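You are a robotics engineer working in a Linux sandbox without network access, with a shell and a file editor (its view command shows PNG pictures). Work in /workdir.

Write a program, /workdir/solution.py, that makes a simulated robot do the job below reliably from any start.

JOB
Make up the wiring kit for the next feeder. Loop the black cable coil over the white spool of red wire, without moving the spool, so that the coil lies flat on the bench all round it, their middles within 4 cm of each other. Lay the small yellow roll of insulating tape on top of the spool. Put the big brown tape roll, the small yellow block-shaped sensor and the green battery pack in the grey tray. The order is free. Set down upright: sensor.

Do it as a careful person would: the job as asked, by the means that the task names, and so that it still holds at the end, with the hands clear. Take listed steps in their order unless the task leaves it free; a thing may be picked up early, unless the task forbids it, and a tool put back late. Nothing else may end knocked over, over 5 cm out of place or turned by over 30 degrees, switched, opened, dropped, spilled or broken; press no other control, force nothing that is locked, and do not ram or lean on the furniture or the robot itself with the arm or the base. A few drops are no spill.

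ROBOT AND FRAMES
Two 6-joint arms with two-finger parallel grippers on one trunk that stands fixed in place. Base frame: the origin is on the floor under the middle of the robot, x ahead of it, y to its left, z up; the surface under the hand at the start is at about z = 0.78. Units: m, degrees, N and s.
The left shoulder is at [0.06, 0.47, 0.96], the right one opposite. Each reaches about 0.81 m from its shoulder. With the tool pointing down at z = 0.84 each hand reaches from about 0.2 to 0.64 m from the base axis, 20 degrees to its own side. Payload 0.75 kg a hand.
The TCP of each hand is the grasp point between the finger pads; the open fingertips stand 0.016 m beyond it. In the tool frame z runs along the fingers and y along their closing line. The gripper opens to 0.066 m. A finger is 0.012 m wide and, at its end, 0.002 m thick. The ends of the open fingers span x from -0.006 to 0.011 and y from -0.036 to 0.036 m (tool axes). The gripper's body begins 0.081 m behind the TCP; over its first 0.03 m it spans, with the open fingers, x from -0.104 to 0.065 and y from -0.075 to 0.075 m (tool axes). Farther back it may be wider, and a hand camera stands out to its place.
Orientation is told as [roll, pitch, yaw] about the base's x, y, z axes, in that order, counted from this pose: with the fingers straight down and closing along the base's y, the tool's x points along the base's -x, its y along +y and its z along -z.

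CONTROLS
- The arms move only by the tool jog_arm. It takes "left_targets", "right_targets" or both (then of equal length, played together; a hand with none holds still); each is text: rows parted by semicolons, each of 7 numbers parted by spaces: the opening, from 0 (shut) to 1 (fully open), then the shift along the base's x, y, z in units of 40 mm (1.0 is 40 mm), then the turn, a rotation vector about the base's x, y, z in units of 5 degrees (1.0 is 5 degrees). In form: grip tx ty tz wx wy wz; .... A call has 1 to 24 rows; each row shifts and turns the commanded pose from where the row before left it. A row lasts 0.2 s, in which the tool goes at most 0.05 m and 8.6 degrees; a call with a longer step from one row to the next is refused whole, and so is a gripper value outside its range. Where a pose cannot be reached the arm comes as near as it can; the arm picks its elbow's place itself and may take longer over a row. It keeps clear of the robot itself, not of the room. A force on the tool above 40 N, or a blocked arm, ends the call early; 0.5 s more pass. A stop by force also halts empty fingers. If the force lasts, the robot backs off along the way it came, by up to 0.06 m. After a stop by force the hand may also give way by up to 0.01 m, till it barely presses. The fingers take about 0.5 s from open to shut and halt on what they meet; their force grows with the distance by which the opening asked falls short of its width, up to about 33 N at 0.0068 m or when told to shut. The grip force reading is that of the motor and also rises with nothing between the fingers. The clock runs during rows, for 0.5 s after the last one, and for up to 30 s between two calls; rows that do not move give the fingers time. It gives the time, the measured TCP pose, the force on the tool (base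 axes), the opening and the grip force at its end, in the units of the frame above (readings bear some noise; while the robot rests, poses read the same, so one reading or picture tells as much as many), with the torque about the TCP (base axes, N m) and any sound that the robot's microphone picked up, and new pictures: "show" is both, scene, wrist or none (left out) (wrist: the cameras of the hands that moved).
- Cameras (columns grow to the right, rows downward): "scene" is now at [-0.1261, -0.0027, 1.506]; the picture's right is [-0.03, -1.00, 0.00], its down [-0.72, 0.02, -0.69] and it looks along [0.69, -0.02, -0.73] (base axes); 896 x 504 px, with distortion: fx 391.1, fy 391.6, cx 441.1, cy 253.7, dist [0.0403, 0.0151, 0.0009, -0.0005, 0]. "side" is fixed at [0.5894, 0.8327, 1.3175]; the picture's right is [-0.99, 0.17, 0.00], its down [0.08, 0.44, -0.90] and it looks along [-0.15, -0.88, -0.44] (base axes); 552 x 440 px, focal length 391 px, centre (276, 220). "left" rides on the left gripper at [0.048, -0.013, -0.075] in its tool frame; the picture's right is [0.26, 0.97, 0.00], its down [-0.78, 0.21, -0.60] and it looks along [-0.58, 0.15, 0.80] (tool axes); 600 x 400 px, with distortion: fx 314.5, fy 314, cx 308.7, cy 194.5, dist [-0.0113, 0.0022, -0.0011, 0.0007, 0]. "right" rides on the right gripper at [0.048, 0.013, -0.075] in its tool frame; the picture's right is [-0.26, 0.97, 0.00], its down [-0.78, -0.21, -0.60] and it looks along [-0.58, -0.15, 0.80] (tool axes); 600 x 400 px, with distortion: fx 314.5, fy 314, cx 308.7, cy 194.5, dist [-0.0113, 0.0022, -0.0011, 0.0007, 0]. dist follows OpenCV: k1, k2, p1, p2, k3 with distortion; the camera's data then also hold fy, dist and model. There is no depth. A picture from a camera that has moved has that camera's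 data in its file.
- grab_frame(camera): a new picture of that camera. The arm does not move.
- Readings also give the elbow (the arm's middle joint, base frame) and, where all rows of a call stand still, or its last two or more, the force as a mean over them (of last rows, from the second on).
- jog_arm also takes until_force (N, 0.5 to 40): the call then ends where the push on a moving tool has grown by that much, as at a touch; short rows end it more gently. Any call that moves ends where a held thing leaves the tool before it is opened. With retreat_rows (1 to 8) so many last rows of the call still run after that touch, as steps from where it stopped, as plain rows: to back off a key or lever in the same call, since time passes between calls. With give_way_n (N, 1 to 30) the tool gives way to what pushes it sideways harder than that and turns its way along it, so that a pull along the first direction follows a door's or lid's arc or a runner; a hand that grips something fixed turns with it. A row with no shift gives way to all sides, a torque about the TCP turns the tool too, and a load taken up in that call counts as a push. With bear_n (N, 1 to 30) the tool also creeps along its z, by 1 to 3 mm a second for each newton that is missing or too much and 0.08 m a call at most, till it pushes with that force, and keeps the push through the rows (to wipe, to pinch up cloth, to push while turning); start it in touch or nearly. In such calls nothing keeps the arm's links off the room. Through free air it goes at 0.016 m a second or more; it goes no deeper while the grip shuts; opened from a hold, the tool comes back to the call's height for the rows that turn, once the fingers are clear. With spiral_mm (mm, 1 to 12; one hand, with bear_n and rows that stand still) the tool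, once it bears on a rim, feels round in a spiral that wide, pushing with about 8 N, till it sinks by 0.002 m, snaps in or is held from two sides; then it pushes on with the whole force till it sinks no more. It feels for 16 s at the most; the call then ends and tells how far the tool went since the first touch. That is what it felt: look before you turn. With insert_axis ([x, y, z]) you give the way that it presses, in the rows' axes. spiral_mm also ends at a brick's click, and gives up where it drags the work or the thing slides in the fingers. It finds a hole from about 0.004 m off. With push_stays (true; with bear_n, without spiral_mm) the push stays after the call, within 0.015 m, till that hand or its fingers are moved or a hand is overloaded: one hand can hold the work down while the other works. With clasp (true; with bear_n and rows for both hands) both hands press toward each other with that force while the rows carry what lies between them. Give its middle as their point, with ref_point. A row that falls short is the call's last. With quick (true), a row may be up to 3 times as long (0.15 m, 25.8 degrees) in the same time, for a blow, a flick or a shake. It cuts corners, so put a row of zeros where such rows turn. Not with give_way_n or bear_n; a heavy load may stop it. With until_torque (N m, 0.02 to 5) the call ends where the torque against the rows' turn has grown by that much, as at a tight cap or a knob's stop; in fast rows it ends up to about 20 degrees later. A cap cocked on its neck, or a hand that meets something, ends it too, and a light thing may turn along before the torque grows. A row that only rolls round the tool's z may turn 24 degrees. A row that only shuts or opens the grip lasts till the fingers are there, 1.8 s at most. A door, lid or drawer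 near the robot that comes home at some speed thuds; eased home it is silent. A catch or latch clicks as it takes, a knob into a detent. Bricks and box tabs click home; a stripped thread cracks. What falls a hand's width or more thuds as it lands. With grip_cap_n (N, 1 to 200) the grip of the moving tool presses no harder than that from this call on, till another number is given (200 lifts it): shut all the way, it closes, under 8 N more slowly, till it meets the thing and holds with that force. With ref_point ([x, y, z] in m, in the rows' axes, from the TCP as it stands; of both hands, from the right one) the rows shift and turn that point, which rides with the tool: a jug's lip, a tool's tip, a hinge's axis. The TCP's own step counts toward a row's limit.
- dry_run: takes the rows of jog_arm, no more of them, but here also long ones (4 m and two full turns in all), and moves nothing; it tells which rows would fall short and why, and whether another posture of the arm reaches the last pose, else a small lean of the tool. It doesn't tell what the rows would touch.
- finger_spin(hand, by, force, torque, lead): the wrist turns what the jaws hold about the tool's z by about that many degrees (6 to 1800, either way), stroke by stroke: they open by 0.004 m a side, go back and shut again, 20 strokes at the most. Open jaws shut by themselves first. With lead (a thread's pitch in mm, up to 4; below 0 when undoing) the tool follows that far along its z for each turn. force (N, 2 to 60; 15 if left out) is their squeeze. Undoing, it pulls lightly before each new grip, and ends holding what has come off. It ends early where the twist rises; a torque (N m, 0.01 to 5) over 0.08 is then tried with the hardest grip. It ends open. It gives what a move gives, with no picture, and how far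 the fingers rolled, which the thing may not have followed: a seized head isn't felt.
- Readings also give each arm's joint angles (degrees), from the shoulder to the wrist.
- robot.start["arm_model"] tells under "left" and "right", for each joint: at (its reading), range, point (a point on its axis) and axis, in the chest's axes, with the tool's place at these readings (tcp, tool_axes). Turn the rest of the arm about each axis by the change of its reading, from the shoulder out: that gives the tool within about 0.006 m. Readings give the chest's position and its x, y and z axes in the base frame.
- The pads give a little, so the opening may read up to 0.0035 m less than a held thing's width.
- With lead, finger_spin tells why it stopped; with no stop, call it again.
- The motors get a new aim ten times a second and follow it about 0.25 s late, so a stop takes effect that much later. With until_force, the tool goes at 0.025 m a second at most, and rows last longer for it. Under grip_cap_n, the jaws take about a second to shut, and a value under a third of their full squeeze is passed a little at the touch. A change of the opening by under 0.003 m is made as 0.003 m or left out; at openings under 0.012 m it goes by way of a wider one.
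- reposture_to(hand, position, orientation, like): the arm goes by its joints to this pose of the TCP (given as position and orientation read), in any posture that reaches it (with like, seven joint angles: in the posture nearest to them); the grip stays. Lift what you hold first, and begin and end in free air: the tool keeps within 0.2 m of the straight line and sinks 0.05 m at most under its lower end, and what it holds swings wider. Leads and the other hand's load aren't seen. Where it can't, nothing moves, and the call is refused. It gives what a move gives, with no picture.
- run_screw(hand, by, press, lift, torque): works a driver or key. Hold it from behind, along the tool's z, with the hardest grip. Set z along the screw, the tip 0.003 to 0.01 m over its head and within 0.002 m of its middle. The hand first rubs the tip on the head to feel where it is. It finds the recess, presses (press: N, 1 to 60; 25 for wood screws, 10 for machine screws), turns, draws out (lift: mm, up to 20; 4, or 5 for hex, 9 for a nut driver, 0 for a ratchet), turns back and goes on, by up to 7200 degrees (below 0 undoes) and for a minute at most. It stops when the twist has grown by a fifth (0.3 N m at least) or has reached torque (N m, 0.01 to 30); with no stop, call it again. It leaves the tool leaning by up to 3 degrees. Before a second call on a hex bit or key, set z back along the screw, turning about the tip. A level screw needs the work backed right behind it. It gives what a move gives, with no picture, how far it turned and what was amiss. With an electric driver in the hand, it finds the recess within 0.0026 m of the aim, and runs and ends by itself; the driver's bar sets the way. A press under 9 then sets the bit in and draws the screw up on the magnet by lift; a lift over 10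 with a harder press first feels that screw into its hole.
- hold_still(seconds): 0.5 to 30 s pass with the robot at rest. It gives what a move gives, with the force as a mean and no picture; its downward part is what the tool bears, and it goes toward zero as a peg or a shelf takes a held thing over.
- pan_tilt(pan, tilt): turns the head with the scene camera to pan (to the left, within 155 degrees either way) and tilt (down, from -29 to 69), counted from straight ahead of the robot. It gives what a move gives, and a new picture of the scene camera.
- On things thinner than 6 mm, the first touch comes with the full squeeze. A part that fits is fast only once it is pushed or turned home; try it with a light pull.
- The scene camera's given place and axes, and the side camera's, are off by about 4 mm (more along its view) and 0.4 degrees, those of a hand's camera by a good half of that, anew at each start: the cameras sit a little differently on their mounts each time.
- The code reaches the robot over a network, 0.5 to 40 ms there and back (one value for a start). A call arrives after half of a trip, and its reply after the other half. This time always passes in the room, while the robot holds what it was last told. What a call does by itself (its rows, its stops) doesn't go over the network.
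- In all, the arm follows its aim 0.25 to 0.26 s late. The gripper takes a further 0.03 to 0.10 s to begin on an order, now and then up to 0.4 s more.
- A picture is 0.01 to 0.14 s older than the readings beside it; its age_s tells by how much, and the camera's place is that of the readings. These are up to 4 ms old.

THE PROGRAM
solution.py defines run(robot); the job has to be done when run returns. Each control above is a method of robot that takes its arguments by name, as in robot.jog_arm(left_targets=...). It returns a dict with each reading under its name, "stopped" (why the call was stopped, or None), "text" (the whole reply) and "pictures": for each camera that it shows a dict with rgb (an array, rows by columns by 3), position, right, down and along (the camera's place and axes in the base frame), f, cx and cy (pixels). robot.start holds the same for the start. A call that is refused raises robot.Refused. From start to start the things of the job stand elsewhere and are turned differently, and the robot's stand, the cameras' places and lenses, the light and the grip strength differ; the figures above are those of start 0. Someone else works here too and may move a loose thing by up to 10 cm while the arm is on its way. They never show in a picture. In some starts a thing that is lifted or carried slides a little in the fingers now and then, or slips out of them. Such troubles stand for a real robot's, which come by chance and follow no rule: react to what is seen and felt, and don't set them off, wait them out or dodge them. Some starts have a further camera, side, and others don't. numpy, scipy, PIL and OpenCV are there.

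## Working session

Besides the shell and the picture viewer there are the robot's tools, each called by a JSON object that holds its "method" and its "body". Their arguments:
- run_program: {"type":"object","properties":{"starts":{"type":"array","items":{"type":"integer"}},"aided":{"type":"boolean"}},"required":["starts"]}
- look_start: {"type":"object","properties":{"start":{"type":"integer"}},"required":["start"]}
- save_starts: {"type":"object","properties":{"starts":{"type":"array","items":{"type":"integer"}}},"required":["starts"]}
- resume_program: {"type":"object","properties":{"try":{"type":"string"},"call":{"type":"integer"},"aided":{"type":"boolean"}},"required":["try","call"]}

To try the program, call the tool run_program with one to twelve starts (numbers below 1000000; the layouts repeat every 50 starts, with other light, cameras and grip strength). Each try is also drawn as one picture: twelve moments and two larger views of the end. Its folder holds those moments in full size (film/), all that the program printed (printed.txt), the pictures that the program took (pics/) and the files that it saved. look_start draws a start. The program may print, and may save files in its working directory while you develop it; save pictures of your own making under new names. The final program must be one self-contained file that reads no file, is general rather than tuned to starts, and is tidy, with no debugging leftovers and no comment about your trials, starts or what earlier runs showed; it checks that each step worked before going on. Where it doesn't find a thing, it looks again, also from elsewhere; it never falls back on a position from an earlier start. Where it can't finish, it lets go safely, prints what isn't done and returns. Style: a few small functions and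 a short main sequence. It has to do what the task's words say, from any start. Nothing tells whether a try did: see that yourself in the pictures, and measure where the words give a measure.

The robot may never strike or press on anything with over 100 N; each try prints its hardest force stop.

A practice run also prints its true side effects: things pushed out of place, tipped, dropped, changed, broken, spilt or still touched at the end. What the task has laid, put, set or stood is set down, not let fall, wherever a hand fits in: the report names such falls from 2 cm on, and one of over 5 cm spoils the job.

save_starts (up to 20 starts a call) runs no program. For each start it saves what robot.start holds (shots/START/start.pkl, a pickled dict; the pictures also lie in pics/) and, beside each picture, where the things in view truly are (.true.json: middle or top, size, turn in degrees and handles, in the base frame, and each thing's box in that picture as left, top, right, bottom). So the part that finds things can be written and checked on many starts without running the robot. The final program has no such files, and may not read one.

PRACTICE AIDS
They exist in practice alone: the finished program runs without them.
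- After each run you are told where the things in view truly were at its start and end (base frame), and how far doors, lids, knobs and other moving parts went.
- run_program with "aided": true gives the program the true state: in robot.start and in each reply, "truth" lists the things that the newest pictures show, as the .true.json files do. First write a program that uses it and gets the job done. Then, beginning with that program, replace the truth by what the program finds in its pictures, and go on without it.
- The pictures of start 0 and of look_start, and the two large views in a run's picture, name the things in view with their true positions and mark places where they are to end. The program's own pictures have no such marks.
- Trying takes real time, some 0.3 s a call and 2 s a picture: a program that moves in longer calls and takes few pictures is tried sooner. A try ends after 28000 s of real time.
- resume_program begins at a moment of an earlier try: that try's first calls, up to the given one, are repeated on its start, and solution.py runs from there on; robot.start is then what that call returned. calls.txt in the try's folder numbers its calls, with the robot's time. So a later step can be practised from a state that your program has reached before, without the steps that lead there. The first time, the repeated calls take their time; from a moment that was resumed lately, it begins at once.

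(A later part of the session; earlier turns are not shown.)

```bash
cd /workdir; cat src/a_geometry.py src/b_shapes.py src/c_vision.py
```

```text
"""Makes up the wiring kit: roll, sensor and battery into the tray, tape onto the spool, coil round it.

Things are found by fitting their known shapes to the pictures: first in the head camera, then in
the hand's camera, which guides the fingers. A pose is a 4 x 4 matrix in the base frame; a thing's
pose has its origin in the middle of its foot. Lengths are in metres, angles in degrees.
"""
import collections
import contextlib
import itertools

import cv2
import numpy as np
from scipy.spatial.transform import Rotation

BENCH = 0.78
UP = np.array([0.0, 0.0, 1.0])


class Setback(Exception):
    """A step did not work out; it can be tried again from a fresh look."""


# ---------------------------------------------------------------- poses

def rigid(position=(0, 0, 0), rotation=np.eye(3)):
    """Pose(s) from position(s) and rotation matrix(es)."""
    position, rotation = np.asarray(position, float), np.asarray(rotation, float)
    pose = np.zeros(np.broadcast_shapes(position.shape[:-1], rotation.shape[:-2]) + (4, 4))
    pose[..., :3, :3], pose[..., :3, 3], pose[..., 3, 3] = rotation, position, 1
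    return pose


def turn(axes, *angles):
    """Rotation matrix(es) for turns about the given moving axes, such as 'ZY'."""
    angles = np.stack(np.broadcast_arrays(*angles), -1).astype(float)
    flat = Rotation.from_euler(axes, angles.reshape(-1, len(axes)), degrees=True).as_matrix()
    return flat.reshape(angles.shape[:-1] + (3, 3))


def standing(x, y, z, yaw=0.0):
    return rigid(np.stack(np.broadcast_arrays(x, y, z), -1), turn("Z", yaw))


def inverse(pose):
    return np.linalg.inv(pose)


def apply(pose, points):
    return points @ np.swapaxes(pose[..., :3, :3], -1, -2) + pose[..., None, :3, 3]


def shifted(pose, offset):
    return rigid(pose[..., :3, 3] + offset, pose[..., :3, :3])


def step_between(start, end):
    """Shift and rotation vector (radians) that lead from one pose to another."""
    return np.r_[end[:3, 3] - start[:3, 3], Rotation.from_matrix(end[:3, :3] @ start[:3, :3].T).as_rotvec()]


def stepped(pose, step):
    return rigid(pose[:3, 3] + step[:3], Rotation.from_rotvec(step[3:]).as_matrix() @ pose[:3, :3])


def bearing(vector):
    return np.degrees(np.arctan2(vector[..., 1], vector[..., 0]))


def yaw_of(pose):
    return bearing(pose[..., :3, 0])


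def tilt_of(pose):
    return np.degrees(np.arccos(np.clip(pose[..., 2, 2], -1, 1)))


def apart(first, second):
    """Distance between two poses as seen from above."""
    return np.linalg.norm(first[..., :2, 3] - second[..., :2, 3], axis=-1)


def wrapped(angle, period=360):
    return (angle + period / 2) % period - period / 2


def grid(*axes):
    return [values.ravel() for values in np.meshgrid(*axes)]


def unit(vectors):
    return vectors / (np.linalg.norm(vectors, axis=-1, keepdims=True) + 1e-12)


# ---------------------------------------------------------------- shapes

YELLOW, BROWN, TEAL, RED, WHITE, GREY, BLACK, DARK, ANY = range(9)
NOTHING = -1


class Shape:
    """A solid built of parts; a part is a list of (outline, colour of the band up to the next one)."""

    def __init__(self, *parts):
        quads, colours, edges = [], [], []
        for part in parts:
            loops = [loop for loop, _ in part]
            first, count, bands = len(quads), len(loops[0]), len(loops) - 1
            for band, side in itertools.product(range(bands), range(count)):
                low, high, after = loops[band], loops[band + 1], (side + 1) % count
                quads.append([low[side], low[after], high[after], high[side]])
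                colours.append(part[band][1])
                face = first + band * count + side
                edges.append((low[side], low[after], face, first + (band - 1) % bands * count + side))
                edges.append((high[side], low[side], face, first + band * count + (side - 1) % count))
        quads = np.array(quads)
        self.corners = np.unique(quads.reshape(-1, 3).round(5), axis=0)
        self.colours = np.array(colours)
        self.normals = unit(np.cross(quads[:, 2] - quads[:, 0], quads[:, 3] - quads[:, 1]).round(12))
        self.levels = np.sum(self.normals * quads[:, 0], -1)
        self.fences = unit(np.cross(self.normals[:, None], np.roll(quads, -1, 1) - quads))
        self.fence_levels = np.sum(self.fences * quads, -1)
        self.sample_edges(edges, np.ptp(self.corners, axis=0).max() / 16)

    def sample_edges(self, edges, spacing):
        points, tangents, lengths, faces = [], [], [], []
        for start, end, *pair in edges:
            length = np.linalg.norm(end - start)
            flush = self.normals[pair[0]] @ self.normals[pair[1]] > 0.9999 and np.ptp(self.colours[pair]) == 0
            if length > 1e-5 and not flush and self.normals[pair].any(1).all():
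                count = int(np.ceil(length / spacing))
                points += [start + (end - start) * (k + 0.5) / count for k in range(count)]
                tangents += [(end - start) / length] * count
                lengths += [length / count] * count
                faces += [pair] * count
        self.points, self.tangents, self.lengths, self.faces = map(np.array, (points, tangents, lengths, faces))

    def hits(self, eye, points):
        """For the rays from eye through points: where they enter each face (1 at the point), else inf."""
        facing = self.normals @ eye > self.levels + 1e-9
        rays, fences = points - eye, self.fences[facing]
        with np.errstate(divide="ignore", invalid="ignore"):
            way = (self.levels[facing] - self.normals[facing] @ eye) / (rays @ self.normals[facing].T)
            gain = (rays @ fences.reshape(-1, 3).T).reshape(len(rays), -1, 4)
            inside = np.all(fences @ eye - self.fence_levels[facing] + way[..., None] * gain > -1e-7, -1)
        return np.where(inside & (way > 0), way, np.inf), self.colours[facing]


def circle(radius, z, count=32):
    angles = np.arange(count) * 2 * np.pi / count
    return np.c_[radius * np.cos(angles), radius * np.sin(angles), np.full(count, z)]


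def oblong(x, y, z):
    return np.array([[x, -y, z], [x, y, z], [-x, y, z], [-x, -y, z]], float)


def octagon(x, y, z, cut):
    return np.c_[[x, x, x - cut, cut - x, -x, -x, cut - x, x - cut], [cut - y, y - cut, y, y, y - cut, cut - y, -y, -y], [z] * 8]


def turned(*profile):
    """A round part from (radius, z, colour) points that go out, up and in again."""
    return [(circle(radius, z), colour) for radius, z, colour in profile + profile[:1]]


def block(x, y, bottom, top, bevel, colour):
    """A bevelled box with half-sides x and y."""
    sizes = [(0, 0, bottom, 0), (x - bevel, y - bevel, bottom, 0), (x, y, bottom + bevel, bevel),
             (x, y, top - bevel, bevel), (x - bevel, y - bevel, top, 0), (0, 0, top, 0)]
    return [(octagon(*size), colour) for size in sizes]


def stacked(colour, *sizes):
    """A part with sharp corners, from (half-side x, half-side y, z) going out, up and in again."""
    return [(oblong(*size), colour) for size in sizes]


COIL_MIDDLE, COIL_TUBE, SPOOL_HEIGHT = 0.091, 0.0235, 0.064
TRAY_INSIDE, TRAY_FLOOR = (0.097, 0.067), 0.004
SHAPES = {
    "sensor": Shape(block(0.0198, 0.01, 0, 0.0328, 0.002, YELLOW),
                    stacked(ANY, (0, 0, 0.0328), (0.01, 0.006, 0.0328), (0.01, 0.006, 0.034), (0, 0, 0.034))),
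    "battery": Shape(block(0.035, 0.0225, 0, 0.021, 0.005, DARK), block(0.0338, 0.0215, 0.019, 0.048, 0.005, TEAL)),
    "roll": Shape(turned((0.0375, 0, BROWN), (0.0485, 0, BROWN), (0.0503, 0.002, BROWN), (0.0503, 0.046, BROWN),
                         (0.0485, 0.048, BROWN), (0.0375, 0.048, BROWN))),
    "tape": Shape(turned((0.0168, 0, ANY), (0.02, 0, YELLOW), (0.0309, 0, YELLOW), (0.0309, 0.0188, YELLOW),
                         (0.02, 0.0188, ANY), (0.0168, 0.0188, ANY))),
    "spool": Shape(turned((0.009, 0, WHITE), (0.0498, 0, WHITE), (0.0498, 0.003, WHITE), (0.0445, 0.003, RED),
                          (0.0445, 0.061, WHITE), (0.0498, 0.061, WHITE), (0.0498, 0.064, WHITE), (0.009, 0.064, ANY))),
    "coil": Shape(turned(*[(COIL_MIDDLE + COIL_TUBE * np.sin(a), 0.025 - COIL_TUBE * np.cos(a), BLACK)
                           for a in np.arange(16) * np.pi / 8])),
    "stamp": Shape(stacked(BROWN, (0, 0, 0.005), (0.031, 0.015, 0.005), (0.031, 0.015, 0.022), (0, 0, 0.022)),
                   turned((0, 0.022, BROWN), (0.007, 0.022, BROWN), (0.007, 0.058, BROWN), (0.015, 0.066, BROWN),
                          (0.013, 0.075, BROWN), (0.006, 0.078, BROWN), (0, 0.078, BROWN))),
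    "tray": Shape(stacked(GREY, (0, 0, 0), (0.1, 0.07, 0), (0.1, 0.07, 0.03), (0.097, 0.067, 0.03),
                          (0.097, 0.067, 0.004), (0, 0, 0.004))),
}
ROUND, BOXES = ("roll", "tape", "spool", "coil"), ("sensor", "battery")
# For keeping clear: a rectangle's half-sides, how far inside and outside of it the solid lies, its height, its rounding.
BULKS = {"sensor": (0.02, 0.01, 1, 0, 0.035, 0), "battery": (0.035, 0.0225, 1, 0, 0.048, 0.004),
         "stamp": (0.031, 0.015, 1, 0, 0.078, 0), "tray": (0.1, 0.07, 0.005, 0, 0.03, 0),
         "roll": (0, 0, -0.0375, 0.0503, 0.048, 0), "tape": (0, 0, -0.0168, 0.031, 0.019, 0),
         "berth": (0, 0, 1, 0.0503, 0.048, 0), "spool": (0, 0, 1, 0.05, 0.064, 0),
         "coil": (0, 0, -0.066, 0.116, 0.05, 0.022)}


def outside_rectangle(points, half_sides):
    beyond = np.abs(points) - half_sides
    return np.linalg.norm(np.maximum(beyond, 0), axis=-1) + np.minimum(beyond.max(-1), 0)


def distance_to(name, pose, points):
    """Distance of points from a thing; negative inside it."""
    x, y, inside, outside, height, rounding = BULKS[name]
    local = (points - pose[:3, 3]) @ pose[:3, :3]
    section = np.stack([outside_rectangle(local[..., :2], (x, y)) - (outside - inside) / 2, local[..., 2] - height / 2], -1)
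    return outside_rectangle(section, np.array([outside + inside, height]) / 2 - rounding) - rounding


# ---------------------------------------------------------------- seeing

LONG_OUTLINE = 1200  # pixels; so much of an edge counts as a whole view of a thing


def ramp(value, low, high):
    """0 at low, 1 at high."""
    return np.clip((value - low) / (high - low), 0, 1)


def colour_maps(image):
    """How well each pixel goes with each of the colours, from 0 to 1; the sensor's dark red lens passes for yellow."""
    hue, saturation, value = cv2.split(cv2.cvtColor(image, cv2.COLOR_RGB2HSV))
    red, green, blue = cv2.split(image)
    greenness = (2 * green - red - blue) / (2 * green + red + blue + 0.3)
    vivid = ramp(saturation, 0.16, 0.34) * ramp(value, 0.06, 0.14)
    red_hue = ramp(np.abs(wrapped(hue - 5)), 28, 16)
    neutral = ramp(greenness, 0.065, 0.025) * ramp(saturation * value, 0.24, 0.14)
    return np.stack([
        np.maximum(vivid * ramp(hue, 31, 40) * ramp(hue, 80, 66), 0.7 * red_hue * ramp(saturation, 0.15, 0.3) * ramp(value, 0.36, 0.24)),
        vivid * ramp(hue, 12, 20) * ramp(hue, 52, 43),
        ramp(greenness, 0.02, 0.06) * ramp(hue, 125, 148) * ramp(hue, 205, 185),
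        vivid * red_hue,
        ramp(saturation, 0.36, 0.2) * ramp(value, 0.2, 0.42) * ramp(greenness, 0.07, 0.03),
        neutral * ramp(value, 0.9, 0.7),
        neutral * ramp(value, 0.75, 0.35),
        np.maximum(ramp(value, 0.28, 0.16), 0.7 * neutral * ramp(value, 0.65, 0.4)),
        np.ones_like(hue)]).astype(np.float32)


class View:
    """One picture with its lens distortion taken out, and what of the robot is in the way in it."""

    def __init__(self, picture, name):
        self.name = name
        self.focal = np.array([picture["f"], picture.get("fy", picture["f"])])
        self.centre = np.array([picture["cx"], picture["cy"]])
        lens = np.array([[self.focal[0], 0, self.centre[0]], [0, self.focal[1], self.centre[1]], [0, 0, 1]])
        rgb = np.asarray(picture["rgb"], np.float32) / 255
        rgb = cv2.undistort(rgb, lens, np.asarray(picture.get("dist", np.zeros(5)), float))
        self.image = cv2.GaussianBlur(rgb, (0, 0), 0.7)
        self.colours = colour_maps(self.image)

    def set_camera(self, camera, robot_parts):
        self.camera, self.eye = camera, camera[:3, 3]
        clear = np.ones(self.image.shape[:2], np.uint8)
        for corners in robot_parts:
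            cv2.fillConvexPoly(clear, cv2.convexHull(self.project(corners).astype(np.int32)), 0)
        self.clear = cv2.erode(clear, np.ones((7, 7)), borderValue=0)

    def project(self, points):
        local = (points - self.eye) @ self.camera[:3, :3]
        return self.centre + self.focal * local[..., :2] / np.maximum(local[..., 2:], 0.005)

    def nearest(self, pixels):
        height, width = self.clear.shape
        return np.clip(pixels[..., 1] + 0.5, 0, height - 1).astype(int), np.clip(pixels[..., 0] + 0.5, 0, width - 1).astype(int)

    @property
    def spans(self):
        """How many pixels far to look for an edge in the rounds of a fit."""
        return (4, 3, 2, 2) if self.name == "scene" else (14, 10, 7, 5, 3, 2, 2)

    def pixels_per_metre(self, pose):
        return self.focal[0] / max((pose[:3, 3] - self.eye) @ self.camera[:3, 2], 0.05)


class Outline:
    """The edge points of a shape that a view should show, with the colours on their two sides."""

    def __init__(self, view, shape, pose, others=()):
        eye = apply(inverse(pose), view.eye[None])[0]
        facing = (shape.normals @ eye > shape.levels)[shape.faces]
        normals, colours = shape.normals[shape.faces], shape.colours[shape.faces]
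        border = facing[:, 0] != facing[:, 1]
        crease = facing.all(1) & ((np.sum(normals[:, 0] * normals[:, 1], -1) < 0.8) | (colours[:, 0] != colours[:, 1]))
        chosen = np.flatnonzero(border | crease)
        side = np.where(facing[chosen, 0] & ~(crease[chosen] & (colours[chosen, 0] == ANY)), 0, 1)
        inward = np.cross(normals[chosen, side], shape.tangents[chosen]) * (1 - 2 * side)[:, None]
        points = apply(pose, shape.points[chosen])
        pixels = view.project(points)
        along = view.project(points + shape.tangents[chosen] @ pose[:3, :3].T * 1e-4) - pixels
        across = unit(along)[:, ::-1] * [1, -1]
        across *= np.sign(np.sum(across * (pixels - view.project(points + inward @ pose[:3, :3].T * 1e-4)), -1))[:, None]
        weight = np.linalg.norm(along, axis=-1) * 1e4 * shape.lengths[chosen]
        beyond = points + (across @ view.camera[:3, :2].T) * 0.0004
        own, seen, behind = self.look_past(view, beyond, [(shape, pose), *others])
        outer = np.where(crease[chosen], colours[chosen, 1 - side], behind)
        inner = colours[chosen, side]
        weight *= np.where((inner == outer) | (inner == ANY), 0.35, 1) * ((inner != ANY) | (outer != ANY))
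        self.whole = min(weight[own].sum() + 1e-9, LONG_OUTLINE)
        seen &= (weight > 0) & np.all(np.abs(pixels - view.centre) < view.centre + 100, -1)
        self.points, self.pixels, self.across = points[seen], pixels[seen], across[seen]
        self.inner, self.outer, self.weight = inner[seen], outer[seen], weight[seen]

    def thin_out(self, count):
        """Keeps so many points of equal weight."""
        if len(self.points) > count:
            kept = np.searchsorted(np.cumsum(self.weight), (np.arange(count) + 0.5) / count * self.weight.sum())
            self.points, self.across, self.inner, self.outer = (
                values[kept] for values in (self.points, self.across, self.inner, self.outer))
            self.weight = np.full(count, self.weight.sum() / count)

    @staticmethod
    def look_past(view, points, things):
        """Which points the first thing leaves in sight, which all the things do, and the colour behind each point."""
        first, colour, in_sight = np.full(len(points), np.inf), np.full(len(points), NOTHING), []
        for shape, pose in things:
            local = inverse(pose)
            way, colours = shape.hits(apply(local, view.eye[None])[0], apply(local, points))
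            if way.size:
                closer = way.min(1) < first
                first, colour = np.where(closer, way.min(1), first), np.where(closer, colours[way.argmin(1)], colour)
            in_sight.append((first - 1) * np.linalg.norm(points - view.eye, axis=-1) > -0.0025)
        return in_sight[0], in_sight[-1], colour

    def agreement(self, view, pixels, reach):
        """For candidate places (points x n x 2) of the edges: do the colours on both sides fit, and is the view free?"""
        inside = view.nearest(pixels - self.across[:, None] * reach)
        outside = view.nearest(pixels + self.across[:, None] * reach)
        inner, outer = self.inner[:, None], self.outer[:, None]
        telling = np.where((inner == TEAL) | (inner == ANY), 0, 0.8)
        beyond = np.where(outer == NOTHING, 1 - telling * view.colours[(inner, *outside)], view.colours[(outer, *outside)])
        change = np.linalg.norm(view.image[inside] - view.image[outside], axis=-1) / \
            (0.15 + (view.image[inside] + view.image[outside]).mean(-1))
        free = view.clear[inside] * view.clear[outside]
        return view.colours[(inner, *inside)] * beyond, change, free


def nearest_edges(view, outline, span):
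    """How far along its normal each outline point finds its edge in the picture, and how surely."""
    offsets = np.arange(-span - 1, span + 1.1, 0.5)
    pixels = outline.pixels[:, None] + outline.across[:, None] * offsets[:, None]
    sideways = outline.across[:, None, ::-1] * [1, -1]
    profile = sum(cv2.remap(view.image, (pixels + k * sideways).astype(np.float32), None, cv2.INTER_LINEAR)
                  for k in (-1.5, 0, 1.5)) / 3
    slope = np.linalg.norm(np.gradient(profile, 0.5, axis=1), axis=-1) / (0.15 + 2 * profile.mean(-1))
    peak = np.zeros_like(slope, bool)
    peak[:, 1:-1] = (slope[:, 1:-1] >= slope[:, :-2]) & (slope[:, 1:-1] > slope[:, 2:])
    fits, _, free = outline.agreement(view, pixels, 2.0)
    strength = peak * fits * free * slope**2 / (slope**2 + 0.03**2)
    best = np.argmax(strength * np.exp(-0.5 * (offsets / span)**2), 1).clip(1, len(offsets) - 2)
    rows = np.arange(len(best))
    before, at, after = (slope[rows, best + k] for k in (-1, 0, 1))
    fine = np.clip(0.25 * (before - after) / np.minimum(before - 2 * at + after, -1e-9), -0.25, 0.25)
    return offsets[best] + fine, strength[rows, best], free[:, len(offsets) // 2]


def pixel_slopes(view, outline, origin):
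    """How the edge points move along their normals with a shift and a turn about origin."""
    local = (outline.points - view.eye) @ view.camera[:3, :3]
    scaled = outline.across * view.focal / local[:, 2:]
    slope = np.c_[scaled, -np.sum(scaled * local[:, :2], -1) / local[:, 2]] @ view.camera[:3, :3].T
    return np.c_[slope, np.cross(outline.points - origin, slope)]


class Sighting:
    """A fitted pose; match is the share of its visible edges that were found, shown the share in sight."""

    def __init__(self, pose, match=0.0, shown=0.0, information=np.zeros((6, 6))):
        self.pose, self.match, self.shown, self.information = pose, match, shown, information


def doubt(level, height, tilt, yaw):
    """Covariance of a pose that is known within these standard deviations."""
    return np.diag(np.r_[level, level, height, np.radians([tilt, tilt, yaw])]**2)


def fit(view, shape, pose, information, others, spans, prior=None):
    """Draws the shape's outline onto the edges in the picture, held toward the prior pose."""
    prior = pose if prior is None else prior
    for span in spans:
        outline = Outline(view, shape, pose, others)
        if len(outline.points) < 6:
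            return Sighting(pose)
        offset, strength, free = nearest_edges(view, outline, span)
        slopes = pixel_slopes(view, outline, pose[:3, 3])
        weight = strength * outline.weight * min(0.12, 30 / ((outline.weight * free).sum() + 1e-9))
        step, pull = np.zeros(6), information @ step_between(pose, prior)
        for scale in (0.7 * span, 0.5 * span, 0.4 * span):
            robust = weight / (1 + ((offset - slopes @ step) / scale)**2)**2
            learnt = slopes.T @ (slopes * robust[:, None])
            step = np.linalg.solve(learnt + information, slopes.T @ (offset * robust) + pull)
        pose = stepped(pose, step)
    found = strength / (1 + ((offset - slopes @ step) / 1.5)**4)
    visible = (outline.weight * free).sum()
    return Sighting(pose, (found * outline.weight).sum() / (visible + 1e-9), visible / outline.whole, learnt)


def search(view, shape, pose, radius, yaws, others=(), count=3):
    """Scores and poses of the best places within radius of the given pose, turned by one of the yaws."""
    scale = view.pixels_per_metre(pose)
    pitch = max(1.5 / scale, radius / 14, 0.002)
    steps = np.arange(-int(radius / pitch), int(radius / pitch) + 1) * pitch
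    shifts = np.array([(x, y, 0) for x in steps for y in steps])
    middle = apply(pose, shape.corners).mean(0)
    poses = [standing(*middle, yaw) @ shifted(pose, -middle) for yaw in yaws]
    scores = np.zeros((len(poses), len(shifts)), np.float32)
    for score, candidate in zip(scores, poses):
        outline = Outline(view, shape, candidate, others)
        outline.thin_out(48)
        pixels = view.project(outline.points[:, None] + shifts)
        fits, change, free = outline.agreement(view, pixels, max(1.5, 0.9 * pitch * scale))
        score += outline.weight @ (fits * free * change / (change + 0.12)) / (outline.weight @ free + 0.25 * outline.whole)
    best = scores.max(0)
    peaks = np.flatnonzero(best == cv2.dilate(best.reshape(len(steps), -1), np.ones((5, 5))).ravel())
    return [(best[k], shifted(poses[scores[:, k].argmax()], shifts[k])) for k in peaks[np.argsort(-best[peaks])[:count]]]
```

```bash
cd /workdir; cat src/d_build.py src/e_world.py src/f_find.py
```

```text
# ---------------------------------------------------------------- the robot's build

SIDES = ("left", "right")
SHOULDERS = {"left": np.array([0.06, 0.47, 0.96]), "right": np.array([0.06, -0.47, 0.96])}
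UPPER_ARM, FOREARM, HAND, FULL_OPENING = 0.30594, 0.3, 0.1997, 0.066
FINGERS_DOWN = np.diag([-1.0, 1.0, -1.0])
FLANGE = np.array([[0.0, 0, 1], [0, 1, 0], [-1, 0, 0]])
# Joints: bearing of the arm, rise of the upper arm, bend of the elbow, then the wrist's roll, pitch and spin.
JOINTS_LOW, JOINTS_HIGH = np.array([-150, 12, 36, -150, 10, -165]), np.array([150, 150, 155, 150, 120, 165])
# Cross-sections of a finger and of its knuckle: z, least x, greatest x, thickness.
FINGER = [(0.016, -0.0017, 0.0085, 0.001), (-0.022, -0.0095, 0.0165, 0.0157), (-0.06, -0.02, 0.0255, 0.025)]
PAD, FINGERTIP = np.array([0.0034, 0, 0.004]), np.array([0.0034, 0, 0.016])
KNUCKLE = [(-0.0445, 0.0, 0.027, 0.045), (-0.06, 0.0, 0.029, 0.045)]


def elbow_and_wrist(side, joints):
    upper, fore = turn("ZY", joints[..., 0], -joints[..., 1]), turn("ZY", joints[..., 0], joints[..., 2] - joints[..., 1])
    elbow = SHOULDERS[side] + UPPER_ARM * upper[..., 0]
    return elbow, rigid(elbow + FOREARM * fore[..., 0], fore)


def tool_at(side, joints):
    wrist = elbow_and_wrist(side, joints)[1]
    rotation = wrist[..., :3, :3] @ turn("XYX", *np.moveaxis(joints[..., 3:], -1, 0)) @ FLANGE
    return rigid(wrist[..., :3, 3] + HAND * rotation[..., 2], rotation)


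def joints_for(side, tool):
    wrist = tool[..., :3, 3] - HAND * tool[..., :3, 2] - SHOULDERS[side]
    bend = np.arccos(np.clip((np.sum(wrist**2, -1) - UPPER_ARM**2 - FOREARM**2) / (2 * UPPER_ARM * FOREARM), -1, 1))
    rise = np.arcsin(unit(wrist)[..., 2]) + np.arctan2(FOREARM * np.sin(bend), UPPER_ARM + FOREARM * np.cos(bend))
    rest = np.swapaxes(turn("ZY", bearing(wrist), np.degrees(bend - rise)), -1, -2) @ tool[..., :3, :3] @ FLANGE.T
    return np.degrees(np.stack([np.radians(bearing(wrist)), rise, bend, np.arctan2(rest[..., 1, 0], -rest[..., 2, 0]),
                                np.arccos(np.clip(rest[..., 0, 0], -1, 1)), np.arctan2(rest[..., 0, 1], rest[..., 0, 2])], -1))


def joint_margin(joints):
    return np.minimum(joints - JOINTS_LOW, JOINTS_HIGH - joints).min(-1)


def read_pose(reply, side):
    return rigid(reply[side + "_position"], turn("ZYX", *reply[side + "_orientation"][::-1]) @ FINGERS_DOWN)


def finger_sections(sections, width, sign):
    return [oblong((high - low) / 2, thickness / 2, z) + [(high + low) / 2, sign * (width + thickness) / 2, 0]
            for z, low, high, thickness in sections]


def fingertips(width):
    """The front half of both fingers, as a shape in the tool frame."""
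    parts = []
    for sign in (-1, 1):
        tip, root = finger_sections(FINGER[:2], width, sign)
        parts.append([(loop, DARK) for loop in (np.tile(root.mean(0), (4, 1)), root, tip, np.tile(tip.mean(0), (4, 1)))])
    return Shape(*parts)


def finger_corners(tool, width):
    """Corners of the convex parts that hide things from the hand's own camera."""
    return [apply(tool, np.vstack(finger_sections(sections, width, sign)))
            for sections in (FINGER, KNUCKLE) for sign in (-1, 1)]


def arm_corners(side, tool, width):
    """Corners of the convex parts of an arm that hide things from the head camera."""
    elbow, wrist = elbow_and_wrist(side, joints_for(side, tool))
    cube = np.array(list(itertools.product((-1, 1), repeat=3)))
    links = [np.vstack([start + 0.03 * cube, end + 0.03 * cube])
             for start, end in ((SHOULDERS[side], elbow), (elbow, wrist[:3, 3]))]
    body = [cube * [0.045, 0.08, 0.025] + [0.015, 0, -0.085], cube * [0.06, 0.035, 0.065] + [-0.015, 0, -0.16]]
    return links + [apply(tool, corners) for corners in body] + finger_corners(tool, width)


# ---------------------------------------------------------------- knowing

class World:
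    """One Kalman filter for the things' poses, the arms' joint offsets and the errors of the camera mounts."""

    def __init__(self, reply):
        self.reply = reply
        blocks = [*SIDES, *(camera + " camera" for camera in (*SIDES, "scene")), *SHAPES]
        self.slots = {block: slice(6 * k, 6 * k + 6) for k, block in enumerate(blocks)}
        self.state, self.covariance = np.zeros(6 * len(blocks)), np.zeros((6 * len(blocks),) * 2)
        self.poses, self.holders, self.seen_from_head = {}, {}, set()
        for side in SIDES:
            self.loosen(side, np.diag([1.3, 0.6, 0.6, 3, 1.3, 2.7])**2)
            self.loosen(side + " camera", doubt(0.0022, 0.0022, 0.25, 0.25))
        self.loosen("scene camera", doubt(0.004, 0.006, 0.4, 0.4))

    def loosen(self, block, covariance):
        self.covariance[self.slots[block], self.slots[block]] += covariance

    def assume(self, name, pose, covariance, holder=None):
        """Starts a thing afresh; the pose of a held thing is given in the tool frame."""
        slot = self.slots[name]
        self.covariance[slot], self.covariance[:, slot], self.state[slot] = 0, 0, 0
        self.loosen(name, covariance)
        self.poses[name], self.holders[name] = pose, holder
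        self.seen_from_head.discard(name)

    def forget(self, name):
        self.poses.pop(name, None)
        self.holders.pop(name, None)

    def offsets(self, side):
        return self.state[self.slots[side]]

    def width(self, side):
        return self.reply[side + "_gripper_width"]

    def tool(self, side, state=None):
        """Where a hand truly is."""
        state = self.state if state is None else state
        return tool_at(side, joints_for(side, read_pose(self.reply, side)) + state[self.slots[side]])

    def pose(self, name, state=None):
        """Where a thing, or the fingers of a hand, truly are."""
        state = self.state if state is None else state
        if name in SIDES:
            return self.tool(name, state)
        if name not in self.poses:
            raise Setback(f"the {name} is lost from sight")
        pose = stepped(self.poses[name], state[self.slots[name]])
        return self.tool(self.holders[name], state) @ pose if self.holders[name] else pose

    def layout(self):
        return {name: self.pose(name) for name in self.poses}

    def camera(self, camera, state=None):
        state = self.state if state is None else state
        picture = self.reply["pictures"][camera]
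        axes = Rotation.from_matrix(np.column_stack([picture[key] for key in ("right", "down", "along")])).as_matrix()
        pose = rigid(picture["position"], axes) @ stepped(np.eye(4), state[self.slots[camera + " camera"]])
        return self.tool(camera, state) @ inverse(read_pose(self.reply, camera)) @ pose if camera in SIDES else pose

    def others(self, name):
        return [(SHAPES[other], self.pose(other)) for other in self.poses if other != name]

    def view(self, camera, masked=True):
        view = View(self.reply["pictures"][camera], camera)
        self.aim(view, masked)
        return view

    def aim(self, view, masked=True):
        """Gives a view of the latest reply the camera's best known place."""
        if view.name in SIDES:
            parts = finger_corners(self.tool(view.name), self.width(view.name))
        else:
            parts = [corners for side in SIDES for corners in arm_corners(side, self.tool(side), self.width(side))]
        view.set_camera(self.camera(view.name), parts if masked else [])

    def expectation(self, view, name):
        """How a thing's pose in a view depends on the state, and the covariance of that pose."""
        pose, slopes = self.pose(name), np.zeros((6, len(self.state)))
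        for block in {name, view.name + " camera", view.name, self.holders.get(name)} & set(self.slots):
            for k in range(len(self.state))[self.slots[block]]:
                state = self.state.copy()
                state[k] += 1e-5
                apparent = view.camera @ inverse(self.camera(view.name, state)) @ self.pose(name, state)
                slopes[:, k] = step_between(pose, apparent) / 1e-5
        if view.name in (name, self.holders.get(name)):
            play = doubt(0.0005, 0.0005, 0.3, 0.3)
        else:
            play = doubt(0.0012, 0.0012, 0.4, 0.4)
        return slopes, slopes @ self.covariance @ slopes.T + play

    def learn(self, view, name, shape, start, least_match, spans=(4, 3, 2, 2)):
        """Fits a thing to a view from the start pose on, and takes the result into the filter."""
        slopes, covariance = self.expectation(view, name)
        expected, information = self.pose(name), inverse(covariance)
        sighting = fit(view, shape, start, information, [] if name in SIDES else self.others(name), spans, expected)
        if sighting.match >= least_match:
            gain = self.covariance @ slopes.T @ information
            self.state += gain @ step_between(expected, sighting.pose)
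            self.covariance -= gain @ (covariance - inverse(information + sighting.information)) @ gain.T
            self.aim(view)
            if view.name == "scene":
                self.seen_from_head.add(name)
        return sighting

    def calibrate_hand_camera(self, side):
        """Finds the camera's place on the hand from the fingertips in its picture."""
        view = self.view(side, masked=False)
        return self.learn(view, side, fingertips(self.width(side)), self.tool(side), 0.15, (24, 16, 10, 6, 4, 3, 2))


# ---------------------------------------------------------------- finding

SEARCH_ORDER = ("spool", "coil", "roll", "tape", "tray", "stamp", "battery", "sensor")
BENCH_TILES = [(x, y) for x in (0.27, 0.47, 0.67) for y in (-0.5, -0.3, -0.1, 0.1, 0.3, 0.5)]
MAY_TOPPLE = ("sensor", "battery", "roll", "tape")
LEAST_MATCH, FAIR_MATCH, GOOD_MATCH = 0.25, 0.36, 0.45


def lies_round(name, pose):
    """Whether a thing looks the same however it is turned on the bench."""
    return name in ROUND and abs(pose[2, 2]) > 0.7


def in_tray(world, pose):
    return "tray" in world.poses and outside_rectangle((inverse(world.pose("tray")) @ pose)[:2, 3], TRAY_INSIDE) < 0


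def support_level(world, name, pose):
    """Height of what a thing at this place rests on."""
    if name == "tape" and "spool" in world.poses and apart(pose, world.pose("spool")) < 0.045:
        return BENCH + SPOOL_HEIGHT
    return BENCH + TRAY_FLOOR * (name != "tray" and in_tray(world, pose))


def middle_of(name, pose):
    return apply(pose, UP[None] * BULKS[name][4] / 2)[0]


def centred(name, pose, place=(0, 0)):
    """The pose shifted so that the thing's middle is over a place."""
    return shifted(pose, np.r_[place - middle_of(name, pose)[:2], 0])


def set_on(name, pose, level):
    """The pose turned to rest on its lowest face, at this level."""
    sides = np.vstack([pose[:3, :3].T, -pose[:3, :3].T])
    rotation = Rotation.align_vectors([UP], [sides[sides[:, 2].argmax()]])[0].as_matrix() @ pose[:3, :3]
    return centred(name, rigid(UP * (level - (SHAPES[name].corners @ rotation[2]).min()), rotation), middle_of(name, pose)[:2])


def overlaps(world, name, pose):
    """Whether a thing could not be at this pose for the others; a box is not looked for within a ring."""
    points, middle = apply(pose, SHAPES[name].points), rigid(middle_of(name, pose))
    return any(distance_to(other, place, points).min() < -0.0055
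               or (name in BOXES and lies_round(other, place) and apart(middle, place) < BULKS[other][3] + 0.006)
               for other, place in world.layout().items() if other != name)


def quality(sighting):
    return sighting.match * min(1, sighting.shown / 0.4)


def fits_near(world, view, name, guess, covariance, yaws):
    """The best fits within 2 cm of a guess."""
    others, shape = world.others(name), SHAPES[name]
    starts = [pose for _, pose in search(view, shape, guess, 0.02, [0] if lies_round(name, guess) else yaws, others, 2)]
    return [fit(view, shape, pose, inverse(covariance), others, view.spans[-6:]) for pose in starts]


def all_rests(world, name, pose):
    """A thing at the same place on each of its faces."""
    place, level = middle_of(name, pose)[:2], support_level(world, name, pose)
    rotations = turn("XY", (0, 90, -90, 0, 0, 180), (0, 0, 0, 90, -90, 0))[:3 if name in ROUND else 6]
    return [centred(name, set_on(name, rigid(rotation=rotation), level), place) for rotation in rotations]


def best_anywhere(world, view, name, guesses, covariance):
    """The best fit within 11 cm of any of the guesses that is clear of the other things; it may also have toppled."""
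    def best(poses, yaws):
        sightings = [each for pose in poses for each in fits_near(world, view, name, pose, covariance, yaws)]
        return max((each for each in sightings if not overlaps(world, name, each.pose)), key=quality, default=Sighting(guesses[0]))

    yaws = [0] if lies_round(name, guesses[0]) else np.arange(0, 180, 15 if name == "tray" or view.name in SIDES else 36)
    found = [entry for guess in guesses for entry in search(view, SHAPES[name], guess, 0.11, yaws, count=4)]
    poses = [pose for _, pose in sorted(found, key=lambda entry: -entry[0])]
    plain = best([pose for pose in poses if not overlaps(world, name, pose)][:5], np.arange(-45, 46, 15))
    if name not in MAY_TOPPLE or quality(plain) > 0.65:
        return plain
    fallen = best([each for pose in poses[:2] for each in all_rests(world, name, pose)], np.arange(0, 180, 15))
    return fallen if quality(fallen) > quality(plain) + 0.1 else plain


def start_afresh(world, view, name, sighting):
    pose = set_on(name, sighting.pose, support_level(world, name, sighting.pose))
    world.assume(name, pose, doubt(0.02, 0.0005, 0.3, 0.1 if lies_round(name, pose) else 20))
    world.learn(view, name, SHAPES[name], sighting.pose, LEAST_MATCH)


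def find(world, view, name, least=FAIR_MATCH):
    """Searches the whole bench for a thing, takes it in if it fits at least so well, and tells how well it does."""
    guesses = [standing(x, y, BENCH) for x, y in BENCH_TILES]
    if name == "tape" and "spool" in world.poses:
        guesses.append(shifted(world.pose("spool"), UP * SPOOL_HEIGHT))
    sighting = best_anywhere(world, view, name, guesses, doubt(0.02, 0.004, 0.6, 20))
    if quality(sighting) >= least:
        start_afresh(world, view, name, sighting)
    return quality(sighting)


def share_in_sight(world, view, name):
    """The share of a thing's outline that a view should show."""
    outline = Outline(view, SHAPES[name], world.pose(name), world.others(name))
    return outline.weight @ view.clear[view.nearest(outline.pixels)] / outline.whole


def change(name, before, after):
    """The step between two poses of a thing, leaving out what does not show."""
    step = step_between(before, after)
    step[3:] -= before[:3, 2] * (before[:3, 2] @ step[3:]) * (name in ROUND)
    return step


def likeliest(name, sightings, expected, covariance, loose):
    """The best of the fits that were made with the loose covariance, and whether it is a surprise; a surprise has to fit better."""
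    def surprise(sighting):
        step, spread = change(name, expected, sighting.pose), inverse(inverse(loose) + sighting.information)
        return min(step @ inverse(covariance + spread) @ step / 30, 1)

    best = max(sightings, key=lambda sighting: quality(sighting) - 0.18 * surprise(sighting))
    return best, surprise(best) == 1


def verdict(name, before, after):
    step = change(name, before, after)
    return "moved" if np.linalg.norm(step[:3]) > 0.009 or np.degrees(np.linalg.norm(step[3:])) > 9 else "there"


def track(world, view, name):
    """Follows a thing that stands somewhere: 'there', 'moved', 'gone' or 'hidden'."""
    expected, share = world.pose(name), share_in_sight(world, view, name)
    if share < 0.25 or (view.name in SIDES and np.linalg.norm(expected[:3, 3] - view.eye) > 0.3):
        return "hidden"
    covariance = world.expectation(view, name)[1]
    loose = covariance + doubt(0.015, 0, 0, 15)
    sightings = [fit(view, SHAPES[name], expected, inverse(loose), world.others(name), view.spans)]
    sightings += fits_near(world, view, name, expected, loose, (-12, 0, 12))
    if max(each.match for each in sightings) < (GOOD_MATCH if share > 0.75 else LEAST_MATCH):
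        sightings.append(best_anywhere(world, view, name, [expected], loose))
    sighting, surprising = likeliest(name, sightings, expected, covariance, loose)
    if quality(sighting) < FAIR_MATCH if surprising else sighting.match < LEAST_MATCH:
        return "gone" if share > 0.5 and sightings[0].match < 0.2 else "hidden"
    if surprising:
        start_afresh(world, view, name, sighting)
        return verdict(name, expected, sighting.pose)
    if view.name in SIDES or name not in world.seen_from_head:
        world.learn(view, name, SHAPES[name], sighting.pose, LEAST_MATCH)
    return "there"


def grip_doubt(held, scale):
    """Covariance of a thing in the fingers: it slides along the pads and pivots between them."""
    lever = np.eye(6)
    lever[:3, 3:] = np.cross(np.eye(3), held[:3, 3]).T
    return lever @ np.diag(np.r_[0.002, 0.0007, 0.002, np.radians([2.5, 3, 2.5])] * scale)**2 @ lever.T


def slips(held, rises, pivots, slides):
    """Poses that a thing may slip to in the fingers, and how far off each is, with a millimetre as a degree.

    Anything may pivot between the pads and slide along them; the coil's far side may also rise or sink.
    """
    rises, pivots, slides = grid(rises, pivots, slides)
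    tangent = unit(np.cross(held[:3, 2], PAD - held[:3, 3]))
    rotations = turn("Y", pivots) @ Rotation.from_rotvec(np.radians(rises)[:, None] * tangent).as_matrix()
    return rigid(PAD + slides[:, None] * UP, rotations) @ shifted(held, -PAD), np.linalg.norm([rises, pivots, slides * 1000], axis=0)


def track_held(world, view, name):
    """Follows a thing in the fingers with the hand's camera: 'there', 'moved' or 'hidden'."""
    if view.name == "scene" or name == "coil":
        return "hidden"
    side, expected, covariance = world.holders[name], world.pose(name), world.expectation(view, name)[1]
    tool = world.tool(side)
    held, axes = inverse(tool) @ expected, np.kron(np.eye(2), tool[:3, :3])
    loose = covariance + axes @ grip_doubt(held, 4) @ axes.T

    def fit_from(pose):
        return fit(view, SHAPES[name], pose, inverse(loose), world.others(name), view.spans)

    sightings = [fit_from(expected)]
    if sightings[0].match < 0.6 or sightings[0].shown < 0.2:
        sightings += map(fit_from, tool @ slips(held, 0, (-36, -18, 0, 18, 36), (0.002, 0.012))[0])
    sighting, surprising = likeliest(name, sightings, expected, covariance, loose)
    if sighting.match < LEAST_MATCH or sighting.shown < 0.15:
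        return "hidden"
    if surprising:
        held = inverse(tool) @ sighting.pose
        world.assume(name, held, grip_doubt(held, 2.5), side)
    world.learn(view, name, SHAPES[name], sighting.pose, LEAST_MATCH)
    return verdict(name, expected, sighting.pose)


def coil_contrast(view, poses):
    """For each pose of the coil: how much blacker the picture is just within its outline than just beyond it."""
    middles = apply(poses, circle(COIL_MIDDLE, 0.025, 96))
    across = unit(np.cross(np.roll(middles, 1, 1) - np.roll(middles, -1, 1), middles - view.eye))
    inside, outside = (view.nearest(view.project(np.hstack([middles + across * radius, middles - across * radius])))
                       for radius in (COIL_TUBE - 0.0055, COIL_TUBE + 0.0055))
    free = view.clear[inside] * view.clear[outside]
    return np.sum(free * (view.colours[BLACK][inside] - view.colours[BLACK][outside]), 1) / (free.sum(1) + 10)


def track_held_coil(world, head_view, hand_view):
    """Follows the coil as it sags and pivots in the fingers: 'there' or 'moved'."""
    side, expected = world.holders["coil"], world.pose("coil")
    tool = world.tool(side)
    poses, sizes = slips(inverse(tool) @ expected, np.arange(-84, 85, 3), np.arange(-45, 46, 3), np.arange(-0.008, 0.013, 0.004))
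    best = np.argmax(coil_contrast(head_view, tool @ poses) + coil_contrast(hand_view, tool @ poses) - 0.1 * ramp(sizes, 0, 15))
    if sizes[best] > 5:
        world.assume("coil", poses[best], grip_doubt(poses[best], 1.5), side)
    world.learn(head_view, "coil", SHAPES["coil"], world.pose("coil"), LEAST_MATCH)
    return verdict("coil", expected, world.pose("coil"))


def take_in(world, side, watched):
    """Brings all things up to date from the head's and a hand's picture; tells what was seen of each.

    A thing counts as there if either camera says so, but the watched one must not be missed by the hand's camera.
    """
    views = world.view("scene"), world.view(side)
    news = {"coil": track_held_coil(world, *views)} if world.holders.get("coil") == side else {}
    for view in views:
        world.aim(view)
        for name in [name for name in SEARCH_ORDER if name in world.poses]:
            seen = track_held(world, view, name) if world.holders[name] else track(world, view, name)
            if (name, view.name, seen) == (watched, side, "gone"):
                news[name] = seen
            news[name] = max(seen, news.get(name, seen), key=("hidden", "gone", "there", "moved").index)
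    return news
```

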